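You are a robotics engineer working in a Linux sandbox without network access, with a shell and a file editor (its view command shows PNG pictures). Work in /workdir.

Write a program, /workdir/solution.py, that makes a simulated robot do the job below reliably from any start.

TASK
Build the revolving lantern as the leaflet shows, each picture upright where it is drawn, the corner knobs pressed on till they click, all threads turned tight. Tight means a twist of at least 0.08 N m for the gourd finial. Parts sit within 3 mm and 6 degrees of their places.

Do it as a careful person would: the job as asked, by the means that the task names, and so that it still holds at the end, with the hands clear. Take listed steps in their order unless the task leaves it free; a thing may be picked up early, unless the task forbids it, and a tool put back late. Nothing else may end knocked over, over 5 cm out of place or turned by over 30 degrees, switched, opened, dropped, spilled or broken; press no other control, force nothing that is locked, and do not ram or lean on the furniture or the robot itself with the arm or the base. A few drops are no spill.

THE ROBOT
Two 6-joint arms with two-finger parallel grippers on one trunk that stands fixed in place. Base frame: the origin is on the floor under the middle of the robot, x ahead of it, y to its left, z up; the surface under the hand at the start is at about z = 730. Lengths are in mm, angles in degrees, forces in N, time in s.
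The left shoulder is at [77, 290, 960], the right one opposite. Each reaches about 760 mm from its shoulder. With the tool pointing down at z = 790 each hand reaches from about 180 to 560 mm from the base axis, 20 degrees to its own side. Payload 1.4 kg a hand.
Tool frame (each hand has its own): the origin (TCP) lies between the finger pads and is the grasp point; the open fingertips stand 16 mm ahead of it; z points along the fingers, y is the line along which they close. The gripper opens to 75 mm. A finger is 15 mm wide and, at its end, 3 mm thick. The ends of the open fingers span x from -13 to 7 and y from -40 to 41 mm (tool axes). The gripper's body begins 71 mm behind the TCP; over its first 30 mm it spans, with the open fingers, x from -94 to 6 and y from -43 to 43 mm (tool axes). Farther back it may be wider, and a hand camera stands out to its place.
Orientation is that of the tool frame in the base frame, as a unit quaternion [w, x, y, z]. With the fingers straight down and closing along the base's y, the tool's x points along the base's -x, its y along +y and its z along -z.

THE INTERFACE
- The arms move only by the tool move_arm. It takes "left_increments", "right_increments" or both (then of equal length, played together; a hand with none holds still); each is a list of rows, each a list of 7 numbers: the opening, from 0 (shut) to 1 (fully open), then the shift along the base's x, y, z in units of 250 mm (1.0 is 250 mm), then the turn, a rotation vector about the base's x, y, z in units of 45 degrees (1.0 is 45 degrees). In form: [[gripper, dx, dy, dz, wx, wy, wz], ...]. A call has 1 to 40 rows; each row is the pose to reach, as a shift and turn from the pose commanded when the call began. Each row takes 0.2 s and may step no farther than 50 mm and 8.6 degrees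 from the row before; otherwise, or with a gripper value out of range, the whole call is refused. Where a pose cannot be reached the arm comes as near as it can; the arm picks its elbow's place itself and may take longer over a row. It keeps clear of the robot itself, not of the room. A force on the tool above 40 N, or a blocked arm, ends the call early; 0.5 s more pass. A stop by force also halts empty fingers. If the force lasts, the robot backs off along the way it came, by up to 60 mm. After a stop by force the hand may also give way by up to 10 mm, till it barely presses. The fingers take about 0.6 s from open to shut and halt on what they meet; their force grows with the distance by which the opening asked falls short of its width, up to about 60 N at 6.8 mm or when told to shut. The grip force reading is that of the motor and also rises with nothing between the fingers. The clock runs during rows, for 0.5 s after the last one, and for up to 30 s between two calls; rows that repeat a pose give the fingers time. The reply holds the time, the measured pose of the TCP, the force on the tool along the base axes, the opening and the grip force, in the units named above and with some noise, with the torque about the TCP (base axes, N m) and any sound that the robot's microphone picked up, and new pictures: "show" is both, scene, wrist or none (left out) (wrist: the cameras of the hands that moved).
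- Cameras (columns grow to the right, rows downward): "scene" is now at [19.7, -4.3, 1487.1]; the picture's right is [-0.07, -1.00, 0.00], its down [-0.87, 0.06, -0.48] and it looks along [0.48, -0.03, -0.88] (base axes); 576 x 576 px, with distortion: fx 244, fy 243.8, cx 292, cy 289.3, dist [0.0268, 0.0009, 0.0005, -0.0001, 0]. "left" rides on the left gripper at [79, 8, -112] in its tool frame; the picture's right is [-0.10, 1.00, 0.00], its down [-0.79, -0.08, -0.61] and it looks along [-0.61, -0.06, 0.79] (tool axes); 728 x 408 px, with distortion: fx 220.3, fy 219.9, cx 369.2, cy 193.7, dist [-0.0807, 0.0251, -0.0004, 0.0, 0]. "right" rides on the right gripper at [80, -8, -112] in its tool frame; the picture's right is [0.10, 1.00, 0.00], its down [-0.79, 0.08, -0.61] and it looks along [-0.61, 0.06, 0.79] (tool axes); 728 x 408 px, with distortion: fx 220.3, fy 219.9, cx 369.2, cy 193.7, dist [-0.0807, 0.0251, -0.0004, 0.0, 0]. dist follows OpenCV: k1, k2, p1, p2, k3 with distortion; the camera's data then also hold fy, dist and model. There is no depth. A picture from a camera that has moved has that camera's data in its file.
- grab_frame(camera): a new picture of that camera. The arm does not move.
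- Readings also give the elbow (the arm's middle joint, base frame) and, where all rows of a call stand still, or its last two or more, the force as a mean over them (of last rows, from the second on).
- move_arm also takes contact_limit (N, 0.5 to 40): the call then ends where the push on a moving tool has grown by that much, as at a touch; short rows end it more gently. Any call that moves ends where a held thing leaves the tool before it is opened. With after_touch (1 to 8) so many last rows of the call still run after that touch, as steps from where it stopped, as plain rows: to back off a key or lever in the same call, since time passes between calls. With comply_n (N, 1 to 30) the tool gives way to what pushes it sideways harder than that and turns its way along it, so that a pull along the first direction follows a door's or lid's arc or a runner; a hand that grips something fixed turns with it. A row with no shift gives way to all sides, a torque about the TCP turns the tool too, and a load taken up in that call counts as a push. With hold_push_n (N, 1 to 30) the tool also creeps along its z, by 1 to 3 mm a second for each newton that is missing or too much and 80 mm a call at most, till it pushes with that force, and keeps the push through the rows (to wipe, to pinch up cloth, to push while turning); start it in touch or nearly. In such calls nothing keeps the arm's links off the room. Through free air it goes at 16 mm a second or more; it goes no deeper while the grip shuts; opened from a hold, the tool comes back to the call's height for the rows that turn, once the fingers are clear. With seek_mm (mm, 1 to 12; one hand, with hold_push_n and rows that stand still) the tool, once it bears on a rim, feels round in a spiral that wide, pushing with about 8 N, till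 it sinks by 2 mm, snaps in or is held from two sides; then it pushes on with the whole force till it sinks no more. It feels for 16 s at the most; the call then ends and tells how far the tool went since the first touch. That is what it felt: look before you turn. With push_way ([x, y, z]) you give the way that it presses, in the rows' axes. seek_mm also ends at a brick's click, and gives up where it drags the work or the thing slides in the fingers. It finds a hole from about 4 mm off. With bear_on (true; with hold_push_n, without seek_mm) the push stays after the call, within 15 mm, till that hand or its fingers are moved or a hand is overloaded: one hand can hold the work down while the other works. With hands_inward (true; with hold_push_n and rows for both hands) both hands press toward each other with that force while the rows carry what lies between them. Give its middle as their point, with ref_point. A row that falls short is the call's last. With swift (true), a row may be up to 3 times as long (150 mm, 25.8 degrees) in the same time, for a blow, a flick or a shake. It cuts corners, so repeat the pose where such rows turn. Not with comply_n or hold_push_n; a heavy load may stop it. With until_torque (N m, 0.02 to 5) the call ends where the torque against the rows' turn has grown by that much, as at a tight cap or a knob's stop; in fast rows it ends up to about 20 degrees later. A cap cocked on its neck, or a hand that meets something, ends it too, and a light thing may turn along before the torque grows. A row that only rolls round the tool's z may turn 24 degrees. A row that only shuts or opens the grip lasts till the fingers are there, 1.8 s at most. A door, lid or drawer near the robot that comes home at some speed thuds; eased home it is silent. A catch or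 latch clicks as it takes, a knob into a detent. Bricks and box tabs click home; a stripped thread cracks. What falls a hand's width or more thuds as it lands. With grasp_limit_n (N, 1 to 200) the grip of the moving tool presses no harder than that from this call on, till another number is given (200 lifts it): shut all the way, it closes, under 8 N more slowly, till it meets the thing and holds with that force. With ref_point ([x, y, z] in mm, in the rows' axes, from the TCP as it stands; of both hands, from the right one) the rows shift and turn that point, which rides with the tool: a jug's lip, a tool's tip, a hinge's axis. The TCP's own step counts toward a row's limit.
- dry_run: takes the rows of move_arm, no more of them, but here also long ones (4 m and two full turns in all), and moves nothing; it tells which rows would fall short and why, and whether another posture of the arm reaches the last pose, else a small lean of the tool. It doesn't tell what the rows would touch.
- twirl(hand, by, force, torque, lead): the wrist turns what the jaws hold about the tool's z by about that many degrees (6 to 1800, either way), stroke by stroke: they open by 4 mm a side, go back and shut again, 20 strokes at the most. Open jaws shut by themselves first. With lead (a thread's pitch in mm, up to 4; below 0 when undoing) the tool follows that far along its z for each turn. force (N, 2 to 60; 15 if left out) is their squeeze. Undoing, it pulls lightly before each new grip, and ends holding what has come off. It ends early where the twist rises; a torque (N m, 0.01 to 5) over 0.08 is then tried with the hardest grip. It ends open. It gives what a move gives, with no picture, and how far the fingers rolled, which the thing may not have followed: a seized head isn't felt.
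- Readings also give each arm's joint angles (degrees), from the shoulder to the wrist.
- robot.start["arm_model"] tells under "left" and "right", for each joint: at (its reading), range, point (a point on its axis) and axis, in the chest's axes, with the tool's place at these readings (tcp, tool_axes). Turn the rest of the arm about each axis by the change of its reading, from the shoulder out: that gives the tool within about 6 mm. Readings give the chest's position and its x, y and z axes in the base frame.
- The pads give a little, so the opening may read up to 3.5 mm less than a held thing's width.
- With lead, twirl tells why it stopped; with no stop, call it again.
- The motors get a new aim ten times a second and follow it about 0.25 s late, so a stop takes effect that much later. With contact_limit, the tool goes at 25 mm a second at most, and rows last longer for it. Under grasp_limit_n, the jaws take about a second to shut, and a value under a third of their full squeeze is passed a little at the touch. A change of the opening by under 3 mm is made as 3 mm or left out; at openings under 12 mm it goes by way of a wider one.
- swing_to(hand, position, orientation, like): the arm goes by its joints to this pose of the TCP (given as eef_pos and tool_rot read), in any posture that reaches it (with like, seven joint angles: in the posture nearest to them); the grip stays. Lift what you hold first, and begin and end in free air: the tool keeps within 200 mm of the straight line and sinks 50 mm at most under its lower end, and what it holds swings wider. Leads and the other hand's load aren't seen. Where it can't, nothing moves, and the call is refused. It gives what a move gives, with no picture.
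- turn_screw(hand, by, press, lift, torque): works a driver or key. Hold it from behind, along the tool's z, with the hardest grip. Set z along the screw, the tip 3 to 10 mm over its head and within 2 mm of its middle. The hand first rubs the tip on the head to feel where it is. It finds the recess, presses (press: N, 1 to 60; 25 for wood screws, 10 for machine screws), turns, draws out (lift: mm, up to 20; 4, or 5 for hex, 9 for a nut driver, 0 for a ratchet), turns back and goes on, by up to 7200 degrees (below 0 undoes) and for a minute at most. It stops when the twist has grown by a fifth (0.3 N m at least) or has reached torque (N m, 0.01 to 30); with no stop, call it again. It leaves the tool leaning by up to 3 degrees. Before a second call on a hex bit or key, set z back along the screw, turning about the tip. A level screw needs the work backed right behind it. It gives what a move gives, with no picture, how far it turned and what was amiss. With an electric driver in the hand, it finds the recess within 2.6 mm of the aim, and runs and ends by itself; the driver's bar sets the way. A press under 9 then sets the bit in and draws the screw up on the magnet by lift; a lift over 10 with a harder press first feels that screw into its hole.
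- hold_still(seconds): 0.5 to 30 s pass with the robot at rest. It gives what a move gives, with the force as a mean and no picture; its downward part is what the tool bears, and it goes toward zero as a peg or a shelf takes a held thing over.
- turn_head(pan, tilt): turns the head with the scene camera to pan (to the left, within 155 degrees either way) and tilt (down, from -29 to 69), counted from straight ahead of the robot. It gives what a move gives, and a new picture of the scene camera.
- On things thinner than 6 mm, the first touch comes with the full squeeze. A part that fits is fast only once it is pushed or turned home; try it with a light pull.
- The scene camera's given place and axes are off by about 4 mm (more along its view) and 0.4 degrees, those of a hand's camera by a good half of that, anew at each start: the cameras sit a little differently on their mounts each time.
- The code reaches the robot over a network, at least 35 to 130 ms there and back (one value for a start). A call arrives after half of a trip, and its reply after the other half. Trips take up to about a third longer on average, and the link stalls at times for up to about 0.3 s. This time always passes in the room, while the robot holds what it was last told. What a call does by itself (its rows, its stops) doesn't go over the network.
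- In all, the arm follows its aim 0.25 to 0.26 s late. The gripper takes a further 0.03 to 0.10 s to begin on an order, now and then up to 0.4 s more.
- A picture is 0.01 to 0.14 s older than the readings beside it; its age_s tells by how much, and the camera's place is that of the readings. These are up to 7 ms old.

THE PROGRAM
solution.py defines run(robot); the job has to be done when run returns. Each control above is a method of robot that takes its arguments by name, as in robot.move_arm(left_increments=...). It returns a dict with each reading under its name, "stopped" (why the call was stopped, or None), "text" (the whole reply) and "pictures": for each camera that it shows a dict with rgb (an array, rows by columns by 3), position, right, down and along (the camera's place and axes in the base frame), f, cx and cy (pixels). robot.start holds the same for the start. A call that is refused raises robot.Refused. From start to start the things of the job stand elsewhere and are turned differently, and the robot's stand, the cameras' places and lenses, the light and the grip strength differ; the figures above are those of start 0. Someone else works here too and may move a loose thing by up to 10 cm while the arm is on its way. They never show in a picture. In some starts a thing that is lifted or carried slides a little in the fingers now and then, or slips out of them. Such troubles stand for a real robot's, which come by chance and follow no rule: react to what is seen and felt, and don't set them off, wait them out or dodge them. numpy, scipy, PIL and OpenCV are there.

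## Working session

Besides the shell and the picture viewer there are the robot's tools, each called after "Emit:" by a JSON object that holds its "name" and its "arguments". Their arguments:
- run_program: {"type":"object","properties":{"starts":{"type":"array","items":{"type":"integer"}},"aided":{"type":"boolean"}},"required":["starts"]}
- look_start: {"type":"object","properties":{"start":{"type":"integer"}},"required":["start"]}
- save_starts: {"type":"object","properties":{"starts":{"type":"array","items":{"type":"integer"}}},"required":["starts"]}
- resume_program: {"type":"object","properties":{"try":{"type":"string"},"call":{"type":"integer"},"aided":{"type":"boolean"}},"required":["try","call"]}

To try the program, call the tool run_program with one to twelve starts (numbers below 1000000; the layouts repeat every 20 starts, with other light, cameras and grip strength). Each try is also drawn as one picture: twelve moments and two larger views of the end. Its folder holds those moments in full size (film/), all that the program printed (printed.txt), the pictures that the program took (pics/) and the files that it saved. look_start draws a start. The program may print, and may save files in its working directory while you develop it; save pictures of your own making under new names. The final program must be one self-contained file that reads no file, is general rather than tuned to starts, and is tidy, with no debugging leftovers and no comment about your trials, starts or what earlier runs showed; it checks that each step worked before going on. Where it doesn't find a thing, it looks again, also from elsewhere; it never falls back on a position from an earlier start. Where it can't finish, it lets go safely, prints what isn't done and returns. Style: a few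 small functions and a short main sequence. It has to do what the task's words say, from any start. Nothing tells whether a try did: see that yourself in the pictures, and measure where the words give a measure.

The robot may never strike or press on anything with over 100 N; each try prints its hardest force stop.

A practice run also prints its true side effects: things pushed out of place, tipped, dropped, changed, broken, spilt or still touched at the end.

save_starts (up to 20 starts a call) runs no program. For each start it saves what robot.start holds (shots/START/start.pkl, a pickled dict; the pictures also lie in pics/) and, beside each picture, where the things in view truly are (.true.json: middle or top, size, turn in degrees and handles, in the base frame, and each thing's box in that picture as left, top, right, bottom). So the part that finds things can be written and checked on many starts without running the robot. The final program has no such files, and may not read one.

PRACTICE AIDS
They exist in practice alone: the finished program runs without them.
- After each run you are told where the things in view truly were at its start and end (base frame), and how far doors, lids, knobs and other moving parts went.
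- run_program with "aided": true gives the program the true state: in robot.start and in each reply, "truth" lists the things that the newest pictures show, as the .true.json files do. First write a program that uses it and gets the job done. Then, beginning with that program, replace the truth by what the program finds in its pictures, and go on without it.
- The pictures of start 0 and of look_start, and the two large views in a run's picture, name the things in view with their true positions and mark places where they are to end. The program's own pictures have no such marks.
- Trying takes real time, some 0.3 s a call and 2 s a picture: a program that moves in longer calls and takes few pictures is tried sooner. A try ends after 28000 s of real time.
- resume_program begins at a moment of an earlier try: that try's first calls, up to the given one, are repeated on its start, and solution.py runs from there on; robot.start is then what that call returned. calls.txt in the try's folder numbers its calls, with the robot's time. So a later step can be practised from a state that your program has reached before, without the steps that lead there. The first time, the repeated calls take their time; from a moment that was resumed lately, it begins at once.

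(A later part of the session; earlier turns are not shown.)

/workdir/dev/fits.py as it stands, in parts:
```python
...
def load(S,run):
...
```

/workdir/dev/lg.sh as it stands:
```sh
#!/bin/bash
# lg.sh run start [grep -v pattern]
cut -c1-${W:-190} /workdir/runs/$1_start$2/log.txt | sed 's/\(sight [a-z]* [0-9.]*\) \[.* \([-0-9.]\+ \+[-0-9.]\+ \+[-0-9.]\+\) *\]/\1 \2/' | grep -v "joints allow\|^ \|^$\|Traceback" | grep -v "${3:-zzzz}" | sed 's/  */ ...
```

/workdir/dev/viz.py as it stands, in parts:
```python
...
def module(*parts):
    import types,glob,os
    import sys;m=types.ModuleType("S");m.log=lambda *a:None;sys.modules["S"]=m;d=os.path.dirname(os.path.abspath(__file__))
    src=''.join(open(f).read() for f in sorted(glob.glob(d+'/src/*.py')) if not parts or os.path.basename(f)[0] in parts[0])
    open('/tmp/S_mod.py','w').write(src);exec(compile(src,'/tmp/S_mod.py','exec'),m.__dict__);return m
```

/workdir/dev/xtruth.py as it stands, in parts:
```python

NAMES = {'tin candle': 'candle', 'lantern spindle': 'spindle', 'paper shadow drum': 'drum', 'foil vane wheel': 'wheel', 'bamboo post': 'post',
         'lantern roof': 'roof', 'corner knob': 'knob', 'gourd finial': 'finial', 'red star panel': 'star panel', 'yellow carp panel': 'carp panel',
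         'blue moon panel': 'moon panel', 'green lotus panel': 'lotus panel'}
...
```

```bash
cd /workdir/dev; cat tr.py; cat t25.py; W=170 ./lg.sh 035 11 "stoop\|swing" | awk -F'[[|]' '$2>=289' | head -120
```

```text
"""tr.py run start name-substring call0 call1: true poses relative to the base (lantern frame)"""
import sys,pickle,numpy as np
T=pickle.load(open(f'/workdir/runs/{sys.argv[1]}_start{sys.argv[2]}/truth.pkl','rb'));B=None;last=None
for call,t,tr in T:
    B=next((x for x in tr if x['name']=='lantern base'),B)
    if not int(sys.argv[4])<=call<=int(sys.argv[5]): continue
    a=np.radians(B['yaw']-90);R=np.array([[np.cos(a),np.sin(a)],[-np.sin(a),np.cos(a)]])
    o=[f"{(R@(np.array(x['centre'][:2])-B['centre'][:2])).round(1)} z{x['foot_top_z'][0]-754:.0f} yaw{x['yaw']-B['yaw']+90:.0f} tilt{x['tilt']}" for x in tr if sys.argv[3] in x['name'] and (len(sys.argv)>6 or np.hypot(*(np.array(x['centre'][:2])-B['centre'][:2]))<110)]
    if o and (o,B['centre'])!=last: print(call,B['centre'][:2],B['yaw'],' | '.join(o))
    last=o,B['centre']
"""t25.py cols size run:call,call ... : both fits of a call in one picture, cropped round the part's foot"""
import viz,fits,sys,numpy as np,cv2
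S=viz.module('abcdefgh');ims=[];sz=int(sys.argv[2])
for a in sys.argv[3:]:
    run,idx=a.split(':');F=fits.load(S,run)
    for i in idx.split(','):
        fs=[f for f in F if f['call']==int(i)];P=fits.pic(S,fs[0]);part=fs[0];lan=[f for f in fs if f['shape'] in('LANTERN','BASE')]
        items=[(fits.shape_of(S,f),f['post'],fits.covers(S,f) if f is part else []) for f in [part]+lan[:1]]
        im=viz.overlay(S,P,items,size=(sz,sz),text=f"{run[4:]} {i} "+' '.join(f"{f['share']:.2f}" for f in fs));ims.append(im)
        c=P.pixels(part['post'][:3,3]);h=22;U,V=np.meshgrid(np.linspace(c[0]+h,c[0]-h,sz//2),np.linspace(c[1]+h,c[1]-h,sz//2))
        z=P.colours(np.stack([U,V],-1))[:,:,::-1].clip(0,255).astype('u1').copy()
        for (sh,fr,cov),col in zip(items,((0,255,0),(255,255,0))):
            for u in P.pixels(S.carry(fr,sh.samples(P,fr,cov,1.5)[0])):
                p=(c+h-u)/(2*h)*(sz//2-1);cv2.circle(z,(int(p[0]*16),int(p[1]*16)),14,col,-1,cv2.LINE_AA,4)
        im[-z.shape[0]:,-z.shape[1]:]=z
viz.sheet(ims,int(sys.argv[1]))
[289|614] sight left 0.75 [ -0.32 0.32 0.95 -0.94 0.31 0.32 -2.18 2.32 -4.46 -0.09 -0.01 -0.07 0.04 -0.07 -0.05 -0.01 -0.03 -0.01 351.99 -74.13 0
[289|614] locate 0.82 [-0.42 0.22 -3.79 -0.07 -0.82 -0.02]
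[289|614] inspect post 0.82 [-0.42 0.22 -3.79] [-0.07 -0.82 -0.02]
[289|614] ===== star panel
[291|614] plan 26 pitch 44 [ 7.19 0. 120.86] yaws -88 -90 [ -4.28 15.43 118.9 48.11 45.69 -94.31]
[293|622] locate 0.54 [-10.35 3.16 -1.94 0.86 0.17 0.34]
[294|626] at grip 21.0 [-0.32 -0.32 -0.03]
[295|626] locate 0.71 [ 0.04 -0.97 0.41 0.45 0.03 0.13]
[296|630] at grip 0 [-0.33 -1.13 0.99]
[297|633] gripped star panel 2.4 31.9 [1.46 0.24 0.02]
[299|635] locate 0.73 [-0.1 0.19 -0.34 -0.14 -0.03 -0.03]
[299|635] locate 0.71 [ 0.09 0.2 1.27 0.01 1.81 -0.03]
[301|642] locate 0.76 [-0.57 0.23 -1.72 -0.13 -1.31 -0.03]
[301|642] locate 0.74 [-0.05 0.17 -2.77 -0.03 -0.57 -0.03]
[301|642] sight left 0.85 [ -0.28 0.31 0.91 -0.88 0.32 0.49 -2.14 2.39 -4.23 -0.09 0.02 -0.05 0.09 -0.03 0.02 0.08 -0.09 0.04 353.39 -73.68 0
[302|647] lower [ 0. 0. 131.] lag [-1.82 -0.14 -4.84] [ 0.41 0.37 -0.46] [6.5, -6.6, 2.8]
[303|647] locate 0.64 [-0.27 0.3 -0.96 -0.03 -0.76 -0.05]
[303|647] locate 0.68 [ 0.05 0.27 -1.61 0. -0.55 -0.05]
[303|647] sight left 0.67 [ -0.28 0.32 0.9 -0.88 0.33 0.53 -2.19 2.42 -4.29 -0.09 0.02 -0.06 -0.02 -0.02 0.01 0.06 -0.01 0.02 353.22 -74.13 0
[303|647] hover [ -0.28 1.75 126.87]
[304|652] lower [ 0. 0. 131.] lag [ 0.08 -0.12 2.36] [ 0.25 0.24 -0.17] [6.8, -6.1, 3.6]
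[305|652] locate 0.67 [-0.44 0.36 -1.42 -0.1 -1.12 -0.05]
[305|652] locate 0.72 [-0. 0.3 -2.96 -0.04 -0.74 -0.05]
[305|652] sight left 0.81 [ -0.27 0.32 0.89 -0.87 0.33 0.56 -2.23 2.44 -4.28 -0.09 0.02 -0.05 0.02 -0.06 -0.02 0.04 -0.04 0.03 353.48 -74.22 1
[305|652] hover [ -0.55 -1.22 133.42]
[306|656] lower [ 0. 0. 120.] lag [-1.41 0.77 -2.67] [ 0.6 0.42 -0.2 ] [7.9, -7.0, 1.9]
[307|658] lower [ 0. 0. 113.] lag [-2.63 1.7 -0.72] [ 0.51 0.89 -0.15] [6.4, -5.2, 2.0]
[308|664] lower [ 0. 0. -3.] lag [-1.58 1.54 14.6 ] [0.18 0.01 0.11] [-1.4, 1.4, 7.2]
[309|664] locate 0.0 [0. 0. 0. 0. 0. 0.]
[309|664] locate 0.0 [0. 0. 0. 0. 0. 0.]
[309|664] sight left 0.72 [ -0.24 0.34 0.81 -0.78 0.37 0.74 -2.39 2.6 -4.17 -0.07 0.01 -0.07 -0.15 -0.15 -0.07 0.19 0.02 0.1 350.65 -75.39 1
[309|664] STUCK [ 1.74 3.66 12.58]
[311|675] lower [ 0. 0. 120.] lag [ 5.4 -8.76 12.64] [-1.66 -1.39 -0.39] [5.9, -5.0, 4.2]
[312|675] locate 0.73 [-0.05 0.46 -0.49 0.03 -0.5 -0.09]
[312|675] locate 0.7 [ 0.16 0.44 -0.67 0.02 -0.82 -0.08]
[312|675] sight left 0.58 [ -0.24 0.34 0.78 -0.76 0.37 0.75 -2.39 2.61 -4.09 -0.07 0.01 -0.07 0. -0.05 -0.01 0.03 -0.02 0. 350.88 -75.81 1
[312|675] STUCK [ 4.94 -8.97 132.72]
[313|680] lower [ 0.07 -0.8 120. ] lag [-0.77 -5.7 8.81] [-1.33 -0.48 -0.77] [5.2, -4.1, 3.2]
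[314|680] locate 0.77 [-0.2 0.49 -0.92 -0.06 -0.68 -0.09]
[314|680] locate 0.71 [ 0.18 0.44 -1.31 -0.04 -0.49 -0.09]
[314|680] sight left 0.72 [ -0.24 0.34 0.79 -0.76 0.37 0.75 -2.36 2.6 -4.1 -0.07 0.02 -0.06 0.15 0.01 -0.01 -0.04 -0.11 0.06 352.79 -73.32 1
[314|680] STUCK [ -3.94 -10.4 128.08]
[315|684] lower [ 0.69 0.9 120. ] lag [-0.86 -2.02 8.04] [-0.76 -0.36 -0.53] [5.9, -3.8, 4.7]
[316|684] locate 0.81 [ 0. 0.4 -0.32 -0.06 -0.19 -0.08]
[316|684] locate 0.81 [ 0.21 0.38 -0.68 -0.04 0.13 -0.08]
[316|684] sight left 0.82 [ -0.23 0.35 0.78 -0.76 0.36 0.76 -2.38 2.6 -4.09 -0.07 0.02 -0.06 -0.01 -0.06 -0.03 0.02 -0.02 0.01 352.72 -73.76 1
[316|684] STUCK [ 1.09 1.35 129.22]
[317|689] lower [ -1.36 -0.24 120. ] lag [-0.72 -1.06 8.05] [-0.72 -0.19 -0.41] [5.9, -4.6, 4.8]
[318|689] locate 0.83 [-0.14 0.44 -0.7 -0.09 -0.49 -0.08]
[318|689] locate 0.71 [ 0.16 0.4 -1.32 -0.06 -0.03 -0.08]
[318|689] sight left 0.71 [ -0.23 0.35 0.76 -0.75 0.36 0.77 -2.39 2.6 -4.08 -0.07 0.02 -0.06 -0. -0.04 -0.02 0. -0.02 0.01 352.84 -73.91 1
[318|689] STUCK [ -2.3 -1.55 127.49]
[319|694] lower [ 1.35 -0.86 120. ] lag [-1.86 0.66 6.2 ] [-0.44 -0.03 -0.33] [5.9, -6.0, 4.6]
[320|694] locate 0.82 [ 0.02 0.43 -0.28 -0.04 -0.21 -0.09]
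[320|694] locate 0.8 [ 0.25 0.41 -0.41 -0.05 -0.16 -0.09]
[320|694] sight left 0.84 [ -0.23 0.35 0.75 -0.74 0.36 0.77 -2.42 2.6 -4.06 -0.07 0.02 -0.06 0. -0.09 -0.05 0.01 -0.03 0.01 352.95 -74.18 1
[320|694] STUCK [ -0.49 0.11 127.21]
[321|699] lower [ -0.46 1.73 120. ] lag [ 11.64 -10.48 27.85] [-3.72 -3.07 -0.73] [5.7, -3.7, 8.9]
[322|699] locate 0.65 [-0.2 0.46 -0.8 -0.24 -0.37 -0.08]
[322|699] locate 0.67 [ 0.01 0.43 -3.43 -0.13 0.73 -0.07]
[322|699] sight left 0.83 [ -0.23 0.35 0.74 -0.74 0.35 0.78 -2.44 2.61 -4.03 -0.07 0.03 -0.05 0.01 -0.09 -0.07 -0.04 -0.04 0. 352.99 -74.04 1
[322|699] STUCK [ 11.04 -9.59 147.7 ]
[323|704] lower [ -0.9 -1.74 120. ] lag [-4.04 6.31 -3.03] [ 0.41 0.56 -0.27] [6.1, -6.0, 3.0]
[324|706] lower [ -0.9 -1.74 113. ] lag [-2.73 5.69 -0.93] [ 0.29 0.49 -0.23] [8.1, -5.3, 3.0]
[325|711] lower [-0.9 -1.74 -3. ] lag [-8.85 6.97 5.36] [ 0.43 1.15 -0.39] [-0.1, 0.0, 4.0]
[330|720] sight left 0.69 [ -0.23 0.41 0.66 -0.71 0.34 0.82 -2.48 2.59 -4.14 -0.08 0.04 -0.04 -0.02 -0.11 -0.07 0.04 -0.08 0.08 352.79 -74.53 0
[330|720] locate 0.6 [ 0.07 -1.28 3.25 2.68 0.4 2.03]
[330|720] inspect star panel 0.6 [ 0.07 -1.28 3.25] [2.68 0.4 2.03]
[330|720] ===== lotus panel
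[332|720] plan 53 pitch 50 [ 6.39 0. 120.32] yaws -84 0 [ -7.11 28.65 102.49 49.94 39.66 -92.78]
[334|726] locate 0.67 [-6.42 -0.14 -1.45 0.28 0.11 -4.05]
[335|730] at grip 21.0 [ 1.49 -1.05 1.06]
[336|730] locate 0.59 [-0.02 -0.22 -0. 0.58 -0. 0.32]
[337|734] at grip 0 [-2.22 0.21 -1.16]
[338|738] at grip 0 [0.45 0.82 0.36]
[339|740] gripped lotus panel 2.4 31.5 [-0.32 -0.5 0.88]
[341|743] locate 0.63 [ 0.02 0.59 -0.34 0.06 -0.29 -0.1 ]
[341|743] locate 0.66 [ 0.13 0.58 0.98 0.06 -0.33 -0.09]
[343|752] locate 0.64 [-0.11 0.63 -0.99 0.07 -0.83 -0.1 ]
[343|752] locate 0.69 [ 0.1 0.61 -1.33 0.11 -0.61 -0.1 ]
[343|752] sight left 0.31 [ -0.25 0.22 0.85 -0.69 0.37 0.7 -2.52 2.45 -3.51 -0.11 -0. -0.08 -0. -0.11 -0.07 -0.02 0.08 -0.09 351.27 -73.83 1
[343|752] TROUBLE the lantern is not where it was
[346|761] lantern 0.09 [239.59 -73.4 ] -4.257162707134727
[348|778] locate 0.64 [-0.09 0.65 -0.89 0.05 -0.72 -0.1 ]
[348|778] locate 0.69 [ 0.1 0.62 -1.86 0.09 -0.49 -0.1 ]
[348|778] sight left 0.28 [ -0.27 0.41 0.65 -0.69 0.34 0.8 -2.48 2.57 -4.1 -0.08 0.04 -0.04 -0. 0.01 0.01 0.01 0. -0.01 237.64 -72.93 0
[348|778] TROUBLE the lantern is not where it was
[348|778] real 686.3684043884277 cpu 88.596091575
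```

```bash
cd /workdir/dev; python3 tr.py 035 11 star 295 335; echo; python3 tr.py 035 11 post 295 335; python3 t25.py 3 480 035_start11:301,305,309,314,320,343
```

```text
301 [349.0, -75.0] 90.0 [ 54. -10.] z153 yaw-90 tilt0
303 [349.0, -75.0] 90.0 [59. -6.] z120 yaw-90 tilt2
305 [349.0, -75.0] 90.0 [59. -7.] z127 yaw-89 tilt1
309 [349.0, -75.0] 90.0 [61. -3.] z5 yaw-89 tilt1
312 [349.0, -75.0] 90.0 [ 61. -16.] z126 yaw-89 tilt2
314 [349.0, -75.0] 90.0 [ 56. -11.] z125 yaw-90 tilt1
316 [349.0, -75.0] 90.0 [60. -1.] z126 yaw-89 tilt1
318 [349.0, -75.0] 90.0 [57. -2.] z126 yaw-89 tilt1
320 [349.0, -75.0] 90.0 [59. -1.] z126 yaw-89 tilt0
322 [349.0, -75.0] 90.0 [68. -2.] z148 yaw-90 tilt3
330 [349.0, -75.0] 90.0 [51. 17.] z0 yaw-87 tilt0

295 [349.0, -75.0] 90.0 [ 61. -60.] z-12 yaw-90 tilt0 | [-60. -60.] z-12 yaw-180 tilt0 | [60. 60.] z-12 yaw-90 tilt0 | [-60.  60.] z-12 yaw-180 tilt0
303 [349.0, -75.0] 90.0 [ 60. -62.] z-12 yaw-90 tilt2 | [-60. -60.] z-12 yaw-180 tilt0 | [60. 60.] z-12 yaw-90 tilt0 | [-60.  60.] z-12 yaw-180 tilt0
305 [349.0, -75.0] 90.0 [ 60. -63.] z-12 yaw-90 tilt2 | [-60. -60.] z-12 yaw-180 tilt0 | [60. 60.] z-12 yaw-90 tilt0 | [-60.  60.] z-12 yaw-180 tilt0
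309 [349.0, -75.0] 90.0 [ 61. -67.] z-12 yaw-90 tilt5 | [-60. -60.] z-12 yaw-180 tilt0 | [60. 66.] z-12 yaw-90 tilt5 | [-60.  60.] z-12 yaw-180 tilt0
312 [349.0, -75.0] 90.0 [ 59. -66.] z-12 yaw-90 tilt5 | [-59. -60.] z-12 yaw-180 tilt0 | [60. 61.] z-12 yaw-90 tilt0 | [-60.  60.] z-12 yaw-179 tilt0
314 [349.0, -75.0] 90.0 [ 62. -64.] z-12 yaw-90 tilt4 | [-59. -60.] z-12 yaw-180 tilt0 | [60. 61.] z-12 yaw-90 tilt0 | [-60.  60.] z-12 yaw-179 tilt0
316 [349.0, -75.0] 90.0 [ 61. -60.] z-12 yaw-90 tilt0 | [-59. -60.] z-12 yaw-180 tilt0 | [62. 58.] z-12 yaw-89 tilt3 | [-60.  60.] z-12 yaw-179 tilt0
318 [349.0, -75.0] 90.0 [ 61. -61.] z-12 yaw-90 tilt1 | [-59. -60.] z-12 yaw-180 tilt0 | [62. 57.] z-12 yaw-89 tilt3 | [-60.  60.] z-12 yaw-179 tilt0
320 [349.0, -75.0] 90.0 [ 61. -59.] z-12 yaw-90 tilt0 | [-59. -60.] z-12 yaw-180 tilt0 | [62. 57.] z-12 yaw-89 tilt4 | [-60.  60.] z-12 yaw-179 tilt0
322 [349.0, -75.0] 90.0 [ 61. -59.] z-12 yaw-90 tilt0 | [-59. -60.] z-12 yaw-180 tilt0 | [66. 55.] z-12 yaw-90 tilt7 | [-60.  60.] z-12 yaw-179 tilt0
330 [349.0, -75.0] 90.0 [ 61. -59.] z-12 yaw-90 tilt0 | [-59. -60.] z-12 yaw-180 tilt0 | [60. 61.] z-12 yaw-90 tilt0 | [-60.  60.] z-12 yaw-179 tilt0
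```

View /tmp/a.png

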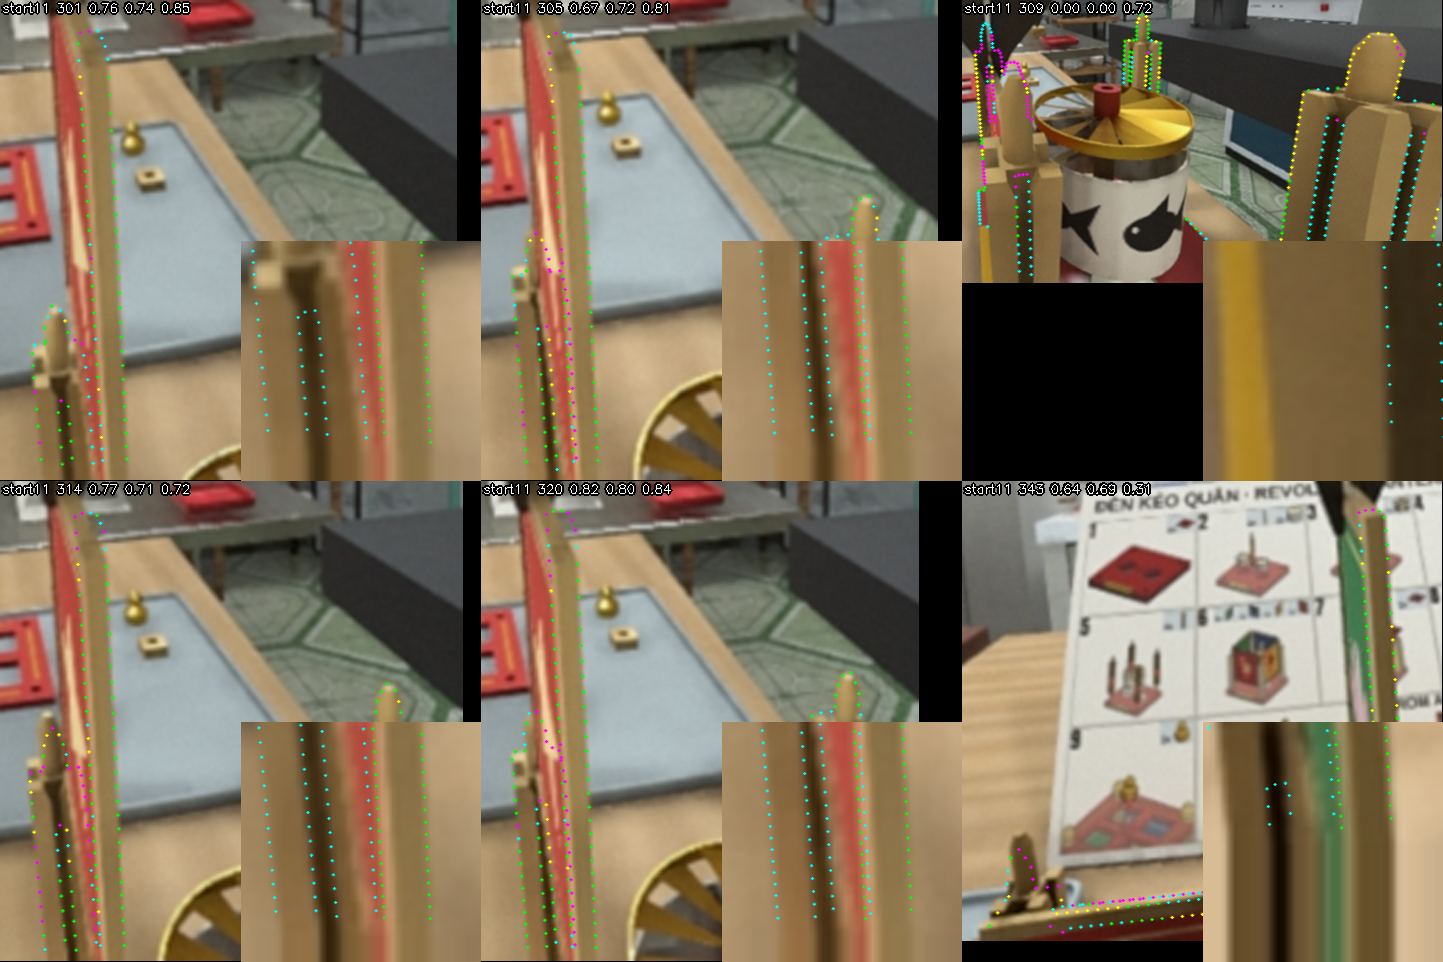

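```bash
cd /workdir/dev; cat > mv.py <<'E'
"""mv.py run starts...: jumps of things that are not near a hand's work"""
import sys,pickle,numpy as np
for s in sys.argv[2:]:
    T=pickle.load(open(f'/workdir/runs/{sys.argv[1]}_start{s}/truth.pkl','rb'));last={};out=[]
    for call,t,tr in T:
        for x in tr:
            if x['name'] in('tin candle','bamboo post','corner knob'):
                L=last.setdefault(x['name'],[])
                if x['foot_top_z'][0]<739 and not any(np.hypot(*np.subtract(x['centre'][:2],c))<5 for c in L):
                    if call>70: out.append(f"{call}:{x['name']} new {x['centre']} tilt {x['tilt']}")
                    L.append(x['centre'][:2])
                continue
            o=last.get(x['name'])
            if o and (x['foot_top_z'][0]<739) and (np.hypot(*np.subtract(x['centre'][:2],o['centre'][:2]))>4 or abs(x['yaw']-o['yaw'])>4): out.append(f"{call}:{x['name']} {o['centre']}/{o['yaw']:.0f}->{x['centre']}/{x['yaw']:.0f}")
            last[x['name']]=x
    print(s,*out,sep='\n   ')
E
python3 mv.py 035 2 3 4 5 6 7 9 11 13 17 | cut -c1-130; W=170 ./lg.sh 035 6 "stoop\|swing\|sight" | awk -F'[[|]' '$2>=185 && $2<250'; ./lg.sh 035 7 "stoop\|swing\|sight" | awk -F'[[|]' '$2>=178 && $2<290'
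```

```text
2
   24:lantern base [377.0, -134.0, 742.0]/-99->[342.0, -64.0, 742.0]/32
   36:lantern base [342.0, -64.0, 742.0]/32->[350.0, -63.0, 742.0]/90
3
   23:lantern base [521.0, -14.0, 742.0]/98->[342.0, -68.0, 742.0]/90
4
   23:lantern base [370.0, -149.0, 742.0]/179->[361.0, -89.0, 742.0]/90
5
   23:lantern base [566.0, -80.0, 742.0]/65->[395.0, -49.0, 742.0]/89
6
   22:lantern base [259.0, -152.0, 742.0]/-154->[347.0, -67.0, 742.0]/89
7
   24:lantern base [505.0, -174.0, 742.0]/-167->[332.0, -91.0, 742.0]/90
9
   23:lantern base [508.0, -109.0, 742.0]/-15->[340.0, -73.0, 742.0]/26
   35:lantern base [340.0, -73.0, 742.0]/26->[348.0, -73.0, 742.0]/89
11
   23:lantern base [468.0, -109.0, 742.0]/64->[349.0, -75.0, 742.0]/90
13
   25:lantern base [519.0, 19.0, 742.0]/-45->[402.0, -35.0, 742.0]/50
   37:lantern base [402.0, -35.0, 742.0]/50->[404.0, -41.0, 742.0]/90
17
   25:lantern base [462.0, -7.0, 742.0]/-130->[330.0, -40.0, 742.0]/89
[185|381] locate 0.66 [-0.56 -0.27 -0.34 0.22 0.9 0.08]
[185|381] inspect wheel 0.66 [-0.56 -0.27 -0.34] [0.22 0.9 0.08]
[185|381] ===== post
[191|392] plan 107 pitch 30 [ -2.77 0. 131.79] yaws 3 -90 [ 56.16 -22.04 148.37 37.05 116. 53.79]
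[193|396] locate 0.32 [11.77 -5.37 0.54 -0.04 0.51 -0.48]
[193|396] TROUBLE the post is not where it was
[210|426] identified 10 of 14 missing ['finial', 'knob']
[216|434] plan 107 pitch 30 [ -2.77 0. 131.79] yaws 3 -90 [ 56.18 -22.03 148.34 37.04 115.97 53.83]
[218|438] locate 0.28 [ 5.9 -4.83 0.23 -0.02 0.22 -0.18]
[218|438] TROUBLE the post is not where it was
[235|468] identified 10 of 14 missing ['finial', 'knob']
[242|476] TEXT dry_run left hand would fall short: row 7 (row 7: the arm would meet the robot's body; short by 20.0 mm and 0.0 degrees; no clear posture reaches the la
[244|476] plan 139 pitch 30 [ -2.77 0. 116.79] yaws 3 -90 [ 56.18 -20. 150.98 32.39 115.98 53.84]
[246|481] locate 0.3 [12.71 -6.22 0.63 -0.1 0.52 -8.47]
[246|481] TROUBLE the post is not where it was
[178|327] locate 0.75 [ 0.14 -0.05 -1.19 0.39 -0.4 0. ]
[178|327] inspect spindle 0.75 [ 0.14 -0.05 -1.19] [ 0.39 -0.4 0. ]
[178|327] ===== drum
[180|327] plan 24 pitch 15 [-1.9 0. 70.21] yaws 3 0 [-11.11 59.75 53.83 57.5 86.05 -11.46]
[182|332] locate 0.11 [-34.7 -8.14 -0.03 0.01 -0.07 0. ]
[182|332] TROUBLE the drum is not where it was
[199|360] identified 12 of 16 missing ['finial', 'knob']
[204|364] plan 23 pitch 15 [-1.9 0. 70.21] yaws 0 0 [-12.23 55.73 61.52 53.74 86.46 -10.12]
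[206|370] locate 0.11 [-24.39 -2.42 -0.39 -0.02 0. 0. ]
[206|370] TROUBLE the drum is not where it was
[223|397] identified 12 of 16 missing ['finial', 'knob']
[230|401] plan 24 pitch 15 [-1.9 0. 70.21] yaws -30 0 [-12.09 55.9 61.13 54.36 94.17 19.03]
[232|407] locate 0.15 [-20.05 -5.33 -0.52 0. 0.01 0. ]
[232|407] TROUBLE the drum is not where it was
[249|434] identified 12 of 16 missing ['finial', 'knob']
[256|438] plan 24 pitch 15 [-1.9 0. 70.21] yaws -30 0 [-12.09 55.91 61.13 54.36 93.99 19. ]
[258|443] locate 0.11 [-21.62 -5.13 -0.22 -0. -0.03 -0. ]
[258|443] TROUBLE the drum is not where it was
[275|470] identified 12 of 16 missing ['finial', 'knob']
[284|475] plan 24 pitch 15 [-1.9 0. 70.21] yaws 30 0 [-12.36 57.13 58.63 58.64 79.35 -39.71]
[286|480] locate 0.56 [37.97 -9.87 0.67 0.06 0.03 -0. ]
```

```bash
cd /workdir/dev; cat fits.py; python3 - <<'E'
import pickle
for s,name,c0,c1 in ((7,'drum',60,290),(6,'post',60,200),(13,'drum',70,170),(7,'candle',60,100),(2,'lotus',70,380)):
    T=pickle.load(open(f'/workdir/runs/035_start{s}/truth.pkl','rb'));last=None
    for call,t,tr in T:
        o=[(x['centre'],x['yaw'],x['tilt']) for x in tr if name in x['name']]
        if c0<=call<=c1 and o and o!=last: print(s,call,o);last=o
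E
python3 fits.py 035_start7 182,206,286 3 420; cp /tmp/a.png /tmp/b.png; python3 fits.py 035_start6 193,218,246 3 420; python3 -c "
import cv2,numpy as np
a,b=cv2.imread('/tmp/a.png'),cv2.imread('/tmp/b.png');cv2.imwrite('/tmp/a.png',np.vstack([b,a]))"
```

```text
"""helpers to look at recorded fits"""
import sys,glob,json,pickle,os,numpy as np,cv2,viz
np.set_printoptions(precision=2,suppress=True,linewidth=200)
def shape_of(S,n):
    if isinstance(n,dict):
        if n['shape'] not in ('LANTERN','PART'): return eval(n['shape'],vars(S))
        return S.Shape([(S.Piece(c),t and getattr(S,t)) for c,t in n['solids']],[(l,getattr(S,t)) for l,t in n['marks']])
    return eval(n,vars(S)) if isinstance(n,str) else S.Shape([(S.Piece(c),None) for c in n])
def stream(f):
    f=open(f,'rb');out=[]
    while True:
        try: x=pickle.load(f)
        except EOFError: return out
        out+=x if isinstance(x,list) else [x]
def load(S,run):
    d=sorted(glob.glob(f'/workdir/runs/{run}*'),key=len)[0];F=stream(d+'/fits.pkl');pics=[]
    for j in sorted(glob.glob(d+'/pics/*.json')):
        if '.true' in j: continue
        pics.append((np.array(json.load(open(j))['position']),j.replace('.json','.png')))
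    casts={}
    for f in F:
        f['file']=min(pics,key=lambda p:np.linalg.norm(p[0]-f['eye'][:3,3]))[1];f['run']=os.path.basename(d)
        cam=f['file'].split('_')[-1][:-4]
        if cam not in casts: casts[cam]=S.colour_cast(viz.loadpic(sorted(glob.glob(d+f'/pics/*_{cam}.png'))[0]))
        f['cast']=casts[cam]
    return F
def pic(S,f): return S.Picture(viz.loadpic(f['file']),f['cast'])
def covers(S,f): return [(shape_of(S,n),fr) for n,fr in f['covers']]
def refit(S,f,shape=None,key='prior',scale=1):
    shape=shape or shape_of(S,f);P=pic(S,f);place=lambda x:f[key]@S.pose(x[:3],x[3:])
    x,c,sh=S.find(P,shape,place,f['spread']*scale**2+1e-6*np.eye(6),covers(S,f));return P,place(x),x,c,sh
def profile(S,P,frame,half,z0,z1,sc=8,text='',gain=1.,shape=None):
    eye=S.inv(frame)[:3,3];u=S.unit(np.cross((0,0,1.),eye));U,Z=np.meshgrid(np.arange(-half,half,1/sc),np.arange(z1,z0,-1/sc))
    im=(P.colours(P.pixels(S.carry(frame,U[...,None]*u+Z[...,None]*np.array((0,0,1.)))))*gain)[:,:,::-1].clip(0,255).astype('u1').copy()
    step=5 if sc>=5 else 10
    for z in range(int(np.ceil(z0/step))*step,int(z1),step):
        r=int((z1-z)*sc);im[min(r,len(im)-1),::6]=(0,255,255);cv2.putText(im,str(z),(0,r),0,.35,(0,255,255))
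    for x in range(-int(half/step)*step,int(half),step): im[::6,int((x+half)*sc)]=(0,255,255) if x else (255,0,255)
    cv2.putText(im,text+f' el{np.degrees(np.arctan2(eye[2]-(z0+z1)/2,np.hypot(*eye[:2]))):.0f}',(25,10),0,.4,(255,255,255));return im
if __name__=='__main__':
    # fits.py run sel cols size [re]
    S=viz.module('abcdefgh');F=load(S,sys.argv[1]);sel=sys.argv[2].split(',');cols=int(sys.argv[3]);sz=int(sys.argv[4]);ims=[]
    for i,f in enumerate(F):
        if not(sel==['all'] or str(f['call']) in sel or any(s.isalpha() and s in str(f['shape']) for s in sel)): continue
        P=pic(S,f);fr,sh=f['post'],f['share']
        if len(sys.argv)>5: P,fr,x,c,sh=refit(S,f);print(f['call'],f['shape'][:20],round(sh,2),x,np.sqrt(np.diag(c)))
        ims.append(viz.overlay(S,P,[(shape_of(S,f),fr,covers(S,f))],size=(sz,sz),text=f"{f['call']} {os.path.basename(f['file'])[:3]} {f['shape'][:12]} {sh:.2f}"))
    viz.sheet(ims,cols)
7 61 [([565.0, -393.0, 768.0], -89.0, 0)]
6 63 [([206.0, 156.0, 816.0], -88.0, 0), ([276.0, 158.0, 816.0], -88.0, 0), ([346.0, 161.0, 816.0], -88.0, 0), ([416.0, 163.0, 816.0], -88.0, 0)]
13 70 [([620.0, -200.0, 768.0], -90.0, 0)]
7 61 [([354.0, -387.0, 749.0], -89.0, 0), ([356.0, -462.0, 749.0], -89.0, 0)]
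2 70 [([432.0, 270.0, 798.0], -89.0, 2)]
2 379 [([429.0, 269.0, 820.0], -89.0, 1)]
```

View /tmp/a.png

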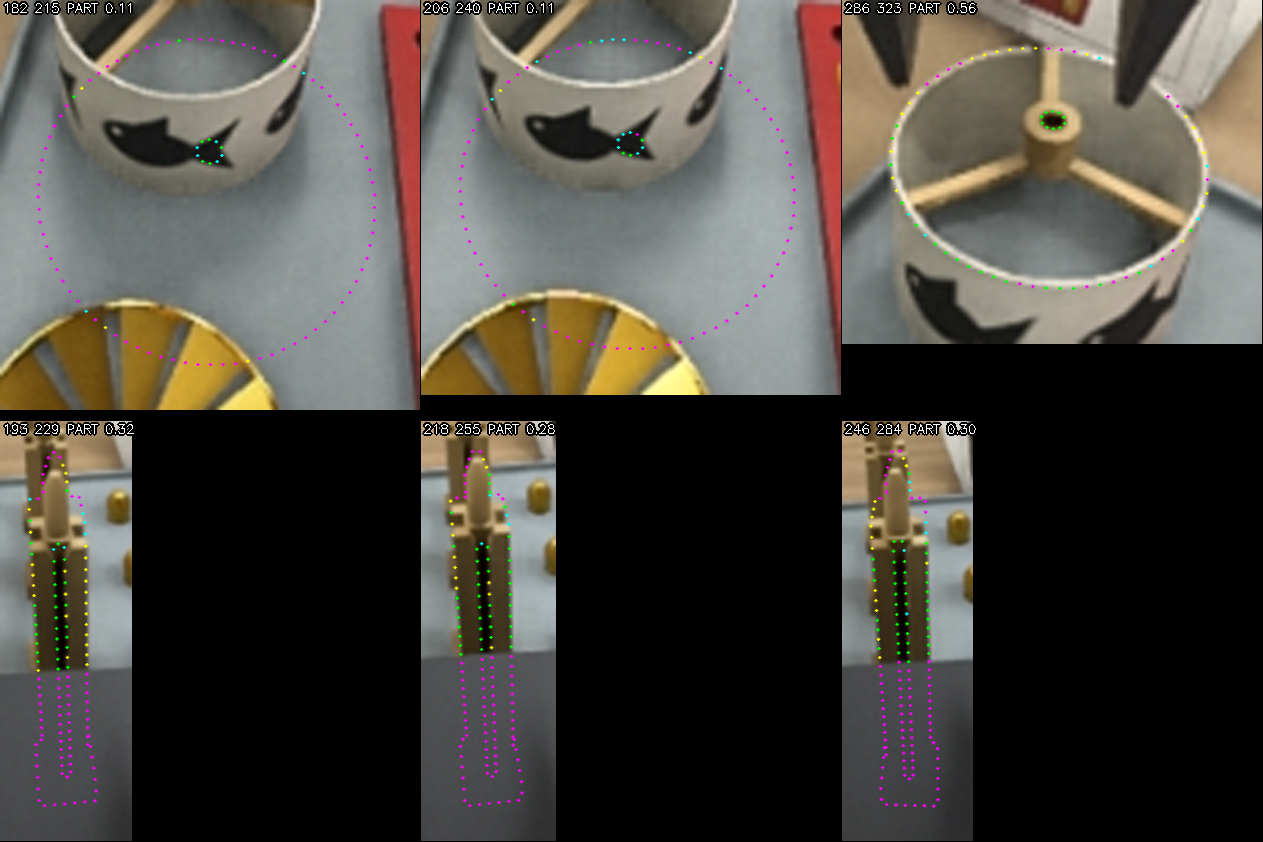

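```bash
cd /workdir/dev; python3 - <<'E'
import pickle
for s,name,c0,c1 in ((7,'drum',0,320),(13,'drum',0,200),(7,'candle',0,150)):
    T=pickle.load(open(f'/workdir/runs/035_start{s}/truth.pkl','rb'));last=None
    for call,t,tr in T:
        o=[(x['centre'],x['yaw'],x['tilt']) for x in tr if name in x['name']]
        if c0<=call<=c1 and o and o!=last: print(s,call,o);last=o
E
cat ../runs/035_start7/printed.txt | head -20; ls ../runs/035_start7/; ./lg.sh 035 7 "stoop\|swing\|sight" | awk -F'[[|]' '$2>=68 && $2<118'
```

```text
7 3 [([565.0, -393.0, 768.0], -89.0, 0)]
7 301 [([564.0, -393.0, 791.0], -84.0, 1)]
7 303 [([333.0, -94.0, 926.0], -114.0, 0)]
7 306 [([331.0, -91.0, 847.0], -114.0, 0)]
7 314 [([332.0, -91.0, 820.0], -114.0, 0)]
13 3 [([620.0, -200.0, 768.0], -90.0, 0)]
13 182 [([619.0, -200.0, 789.0], -90.0, 1)]
13 184 [([401.0, -46.0, 925.0], -90.0, 1)]
13 187 [([402.0, -41.0, 846.0], -90.0, 0)]
13 195 [([404.0, -40.0, 820.0], -90.0, 0)]
7 3 [([354.0, -387.0, 749.0], -89.0, 0), ([356.0, -462.0, 749.0], -89.0, 0)]
7 106 [([352.0, -388.0, 769.0], -89.0, 1), ([356.0, -462.0, 749.0], -89.0, 0)]
7 108 [([335.0, -58.0, 798.0], -59.0, 1), ([356.0, -462.0, 749.0], -89.0, 0)]
7 110 [([334.0, -61.0, 774.0], -59.0, 1), ([356.0, -462.0, 749.0], -89.0, 0)]
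7 118 [([333.0, -58.0, 755.0], -59.0, 0), ([356.0, -462.0, 749.0], -89.0, 0)]
7 132 [([333.0, -58.0, 755.0], -59.0, 0), ([354.0, -462.0, 774.0], -89.0, 0)]
7 134 [([333.0, -58.0, 755.0], -59.0, 0), ([328.0, -121.0, 799.0], -60.0, 1)]
7 136 [([333.0, -58.0, 755.0], -59.0, 0), ([332.0, -127.0, 773.0], -60.0, 2)]
7 144 [([333.0, -58.0, 755.0], -59.0, 0), ([331.0, -125.0, 755.0], -60.0, 0)]
AttributeError: 'NoneType' object has no attribute 'width'
calls.txt
film
film.png
fits.pkl
log.txt
pics
printed.txt
solution.py
state118.pkl
state144.pkl
state178.pkl
state314.pkl
state340.pkl
state386.pkl
state414.pkl
state442.pkl
state468.pkl
state68.pkl
survey199.pkl
survey199.true.pkl
survey223.pkl
survey223.true.pkl
survey249.pkl
survey249.true.pkl
survey275.pkl
survey275.true.pkl
survey68.pkl
survey68.true.pkl
survey89.pkl
survey89.true.pkl
truth.pkl
[68|138] identified 15 of 19 missing ['finial', 'knob']
[68|138] ===== candle
[70|138] plan 50 pitch 0 [ 2. 0. 33.] yaws -30 30 [-20.79 32.29 115.72 38.12 89.41 11.09]
[72|141] locate 0.29 [-23.53 24.78 -0.09 -0.01 -0.01 0. ]
[72|141] TROUBLE the candle is not where it was
[89|167] identified 15 of 19 missing ['finial', 'knob']
[94|172] plan 50 pitch 0 [ 2. 0. 33.] yaws -30 30 [-20.47 32.07 115.67 38. 89.24 11.3 ]
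[96|177] locate 0.86 [27.54 24.07 1.09 0.02 -0.04 0. ]
[98|177] plan 50 pitch 0 [ 2. 0. 33.] yaws 0 30 [-14.35 37.24 106.21 42.35 89.43 -12.23]
[100|180] locate 0.85 [ 0.3 -0.73 0.45 0.01 -0.03 -0. ]
[101|184] at grip 14.0 [-0.37 2.22 -0.75]
[102|184] locate 0.74 [ 0.61 -0.16 -1.33 -0.01 0.14 0. ]
[103|188] at grip 0 [-1.19 -0.53 -1.56]
[104|190] gripped candle 37.1 13.5 [-0.94 0.62 -1.35]
[106|192] locate 0.48 [ 0.97 -0.24 0.22 0. -0.02 0. ]
[106|192] locate 0.54 [ 1.34 -0.11 -4.27 0.01 8.9 -0. ]
[108|197] locate 0.78 [ 0.54 0.02 -0.73 -0.06 0.95 0. ]
[108|197] locate 0.8 [ 0.93 0.01 -1.46 -0.06 2.45 0.01]
[109|200] lower [ 0. 0. 17.] lag [ 1.97 -0.46 1.19] [-0.03 -0.43 -0.08] [-0.6, 0.1, 1.1]
[110|200] locate 0.86 [ 0.69 0.08 -0.42 -0.07 0.81 0. ]
[110|200] locate 0.86 [ 0.86 0.05 -0.71 -0.07 1.97 0.01]
[110|200] hover [ 2.14 -1.95 18.62]
[111|204] lower [0. 0. 6.] lag [0.33 0.13 0.7 ] [-0. -0.39 -0.27] [0.5, 0.7, 1.2]
[112|206] lower [ 0. 0. -1.] lag [-0.1 1.69 1.93] [ 0.09 -0.37 0.02] [0.5, 0.0, 2.7]
[113|208] lower [ 0. 0. -3.] lag [0.84 0.96 3.05] [ 0.2 -0.48 -0.05] [2.3, 2.2, 4.3]
```

```bash
cd /workdir/dev; sed -n '100,108p' ../runs/035_start7/calls.txt | cut -c1-260; ls ../runs/035_start7/pics | sed -n '1,12p'; python3 - <<'E'
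import pickle
T=pickle.load(open(f'/workdir/runs/035_start7/truth.pkl','rb'))
for call,t,tr in T:
    if call in (3,72,96,100,102,106): print(call,[(x['name'],x['centre']) for x in tr if 'candle' in x['name'] or 'drum' in x['name']])
print(T[0][2][0])
E
```

```text
100 180.6 s grab_frame
101 184.3 s move_arm
102 184.3 s grab_frame
103 188.1 s move_arm
104 190.1 s move_arm
105 192.4 s move_arm
106 192.5 s grab_frame
107 196.6 s move_arm
108 196.6 s grab_frame
000_left.json
000_left.png
000_right.json
000_right.png
000_scene.json
000_scene.png
004_scene.json
004_scene.png
008_right.json
008_right.png
012_right.json
012_right.png
3 [('tin candle', [354.0, -387.0, 749.0]), ('tin candle', [356.0, -462.0, 749.0]), ('paper shadow drum', [565.0, -393.0, 768.0])]
72 [('tin candle', [354.0, -387.0, 749.0]), ('tin candle', [356.0, -462.0, 749.0]), ('paper shadow drum', [565.0, -393.0, 768.0])]
96 [('tin candle', [354.0, -387.0, 749.0]), ('tin candle', [356.0, -462.0, 749.0]), ('paper shadow drum', [565.0, -393.0, 768.0])]
100 [('tin candle', [354.0, -387.0, 749.0]), ('tin candle', [356.0, -462.0, 749.0]), ('paper shadow drum', [565.0, -393.0, 768.0])]
102 [('tin candle', [354.0, -387.0, 749.0]), ('tin candle', [356.0, -462.0, 749.0]), ('paper shadow drum', [565.0, -393.0, 768.0])]
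106 [('tin candle', [352.0, -388.0, 769.0]), ('tin candle', [356.0, -462.0, 749.0]), ('paper shadow drum', [565.0, -393.0, 768.0])]
{'name': 'lantern base', 'centre': [505.0, -174.0, 742.0], 'size': [150.0, 150.0, 24.0], 'yaw': -167.0, 'tilt': 0, 'foot_top_z': [730.0, 754.0]}
```

```bash
cd /workdir/dev; python3 - <<'E'
import viz,fits,numpy as np,cv2,json
S=viz.module('abcdefgh');F=fits.load(S,'035_start7');ims=[]
for c in (72,96,100,102,182,286):
    f=[f for f in F if f['call']==c][0]
    print(c,f['file'][-14:],'eye',f['eye'][:3,3],'prior',(f['eye']@f['prior'])[:3,3],'post',(f['eye']@f['post'])[:3,3])
    ims.append(cv2.imread(f['file'])[::-1,::-1].copy());cv2.putText(ims[-1],str(c),(5,20),0,.7,(0,255,255),2)
cv2.imwrite('/tmp/a.png',np.vstack([np.hstack(ims[i:i+2]) for i in (0,2,4)]))
E
./lg.sh 035 7 | awk -F'[[|]' '$2>=40 && $2<75' | cut -c1-170
```

```text
72 /089_right.png eye [ 259.8 -356.3  961.6] prior [ 308.5  -382.63  738.28] post [ 301.67 -349.23  740.5 ]
96 /118_right.png eye [ 260.9 -356.8  962.9] prior [ 309.74 -386.54  739.09] post [ 345.83 -380.81  737.22]
100 /122_right.png eye [ 287.4 -394.1  963.2] prior [ 347.26 -380.1   740.14] post [ 347.58 -380.86  740.53]
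102 /124_right.png eye [ 287.7 -394.   908.1] prior [ 350.7  -384.93  740.32] post [ 351.17 -385.06  738.93]
182 /215_right.png eye [ 427.5 -408.3  972.7] prior [ 532.9  -392.43  731.13] post [ 498.43 -401.04  733.99]
286 /323_right.png eye [ 432.5 -469.3  970.6] prior [ 520.04 -397.13  732.24] post [ 558.08 -387.82  729.73]
[40|91] sight left 0.92 344.34 -84.03 0.7
[41|91] swing left 22 65 0 18
[43|96] sight left 1.0 342.8 -82.76 0.98
[44|96] swing left 22 36 0 14
[46|101] sight left 0.99 342.32 -82.66 1.1
[47|101] swing left 22 36 0 16
[49|106] sight left 0.99 341.95 -82.57 1.21
[50|106] swing left 22 53 0 22
[52|112] sight left 1.0 341.81 -82.89 1.34
[52|112] swing left 22 28 902 29
[56|119] swing left 22 33 0 15
[59|124] swing left 22 32 0 11
[61|127] swing left 22 34 0 7
[63|130] swing right 22 33 0 14
[66|134] swing right 22 31 0 11
[68|138] identified 15 of 19 missing ['finial', 'knob']
[68|138] ===== candle
[70|138] plan 50 pitch 0 [ 2. 0. 33.] yaws -30 30 [-20.79 32.29 115.72 38.12 89.41 11.09]
[70|138] swing right 22 58 0 6
[72|141] locate 0.29 [-23.53 24.78 -0.09 -0.01 -0.01 0. ]
[72|141] TROUBLE the candle is not where it was
[74|146] swing right 22 81 0 8
```

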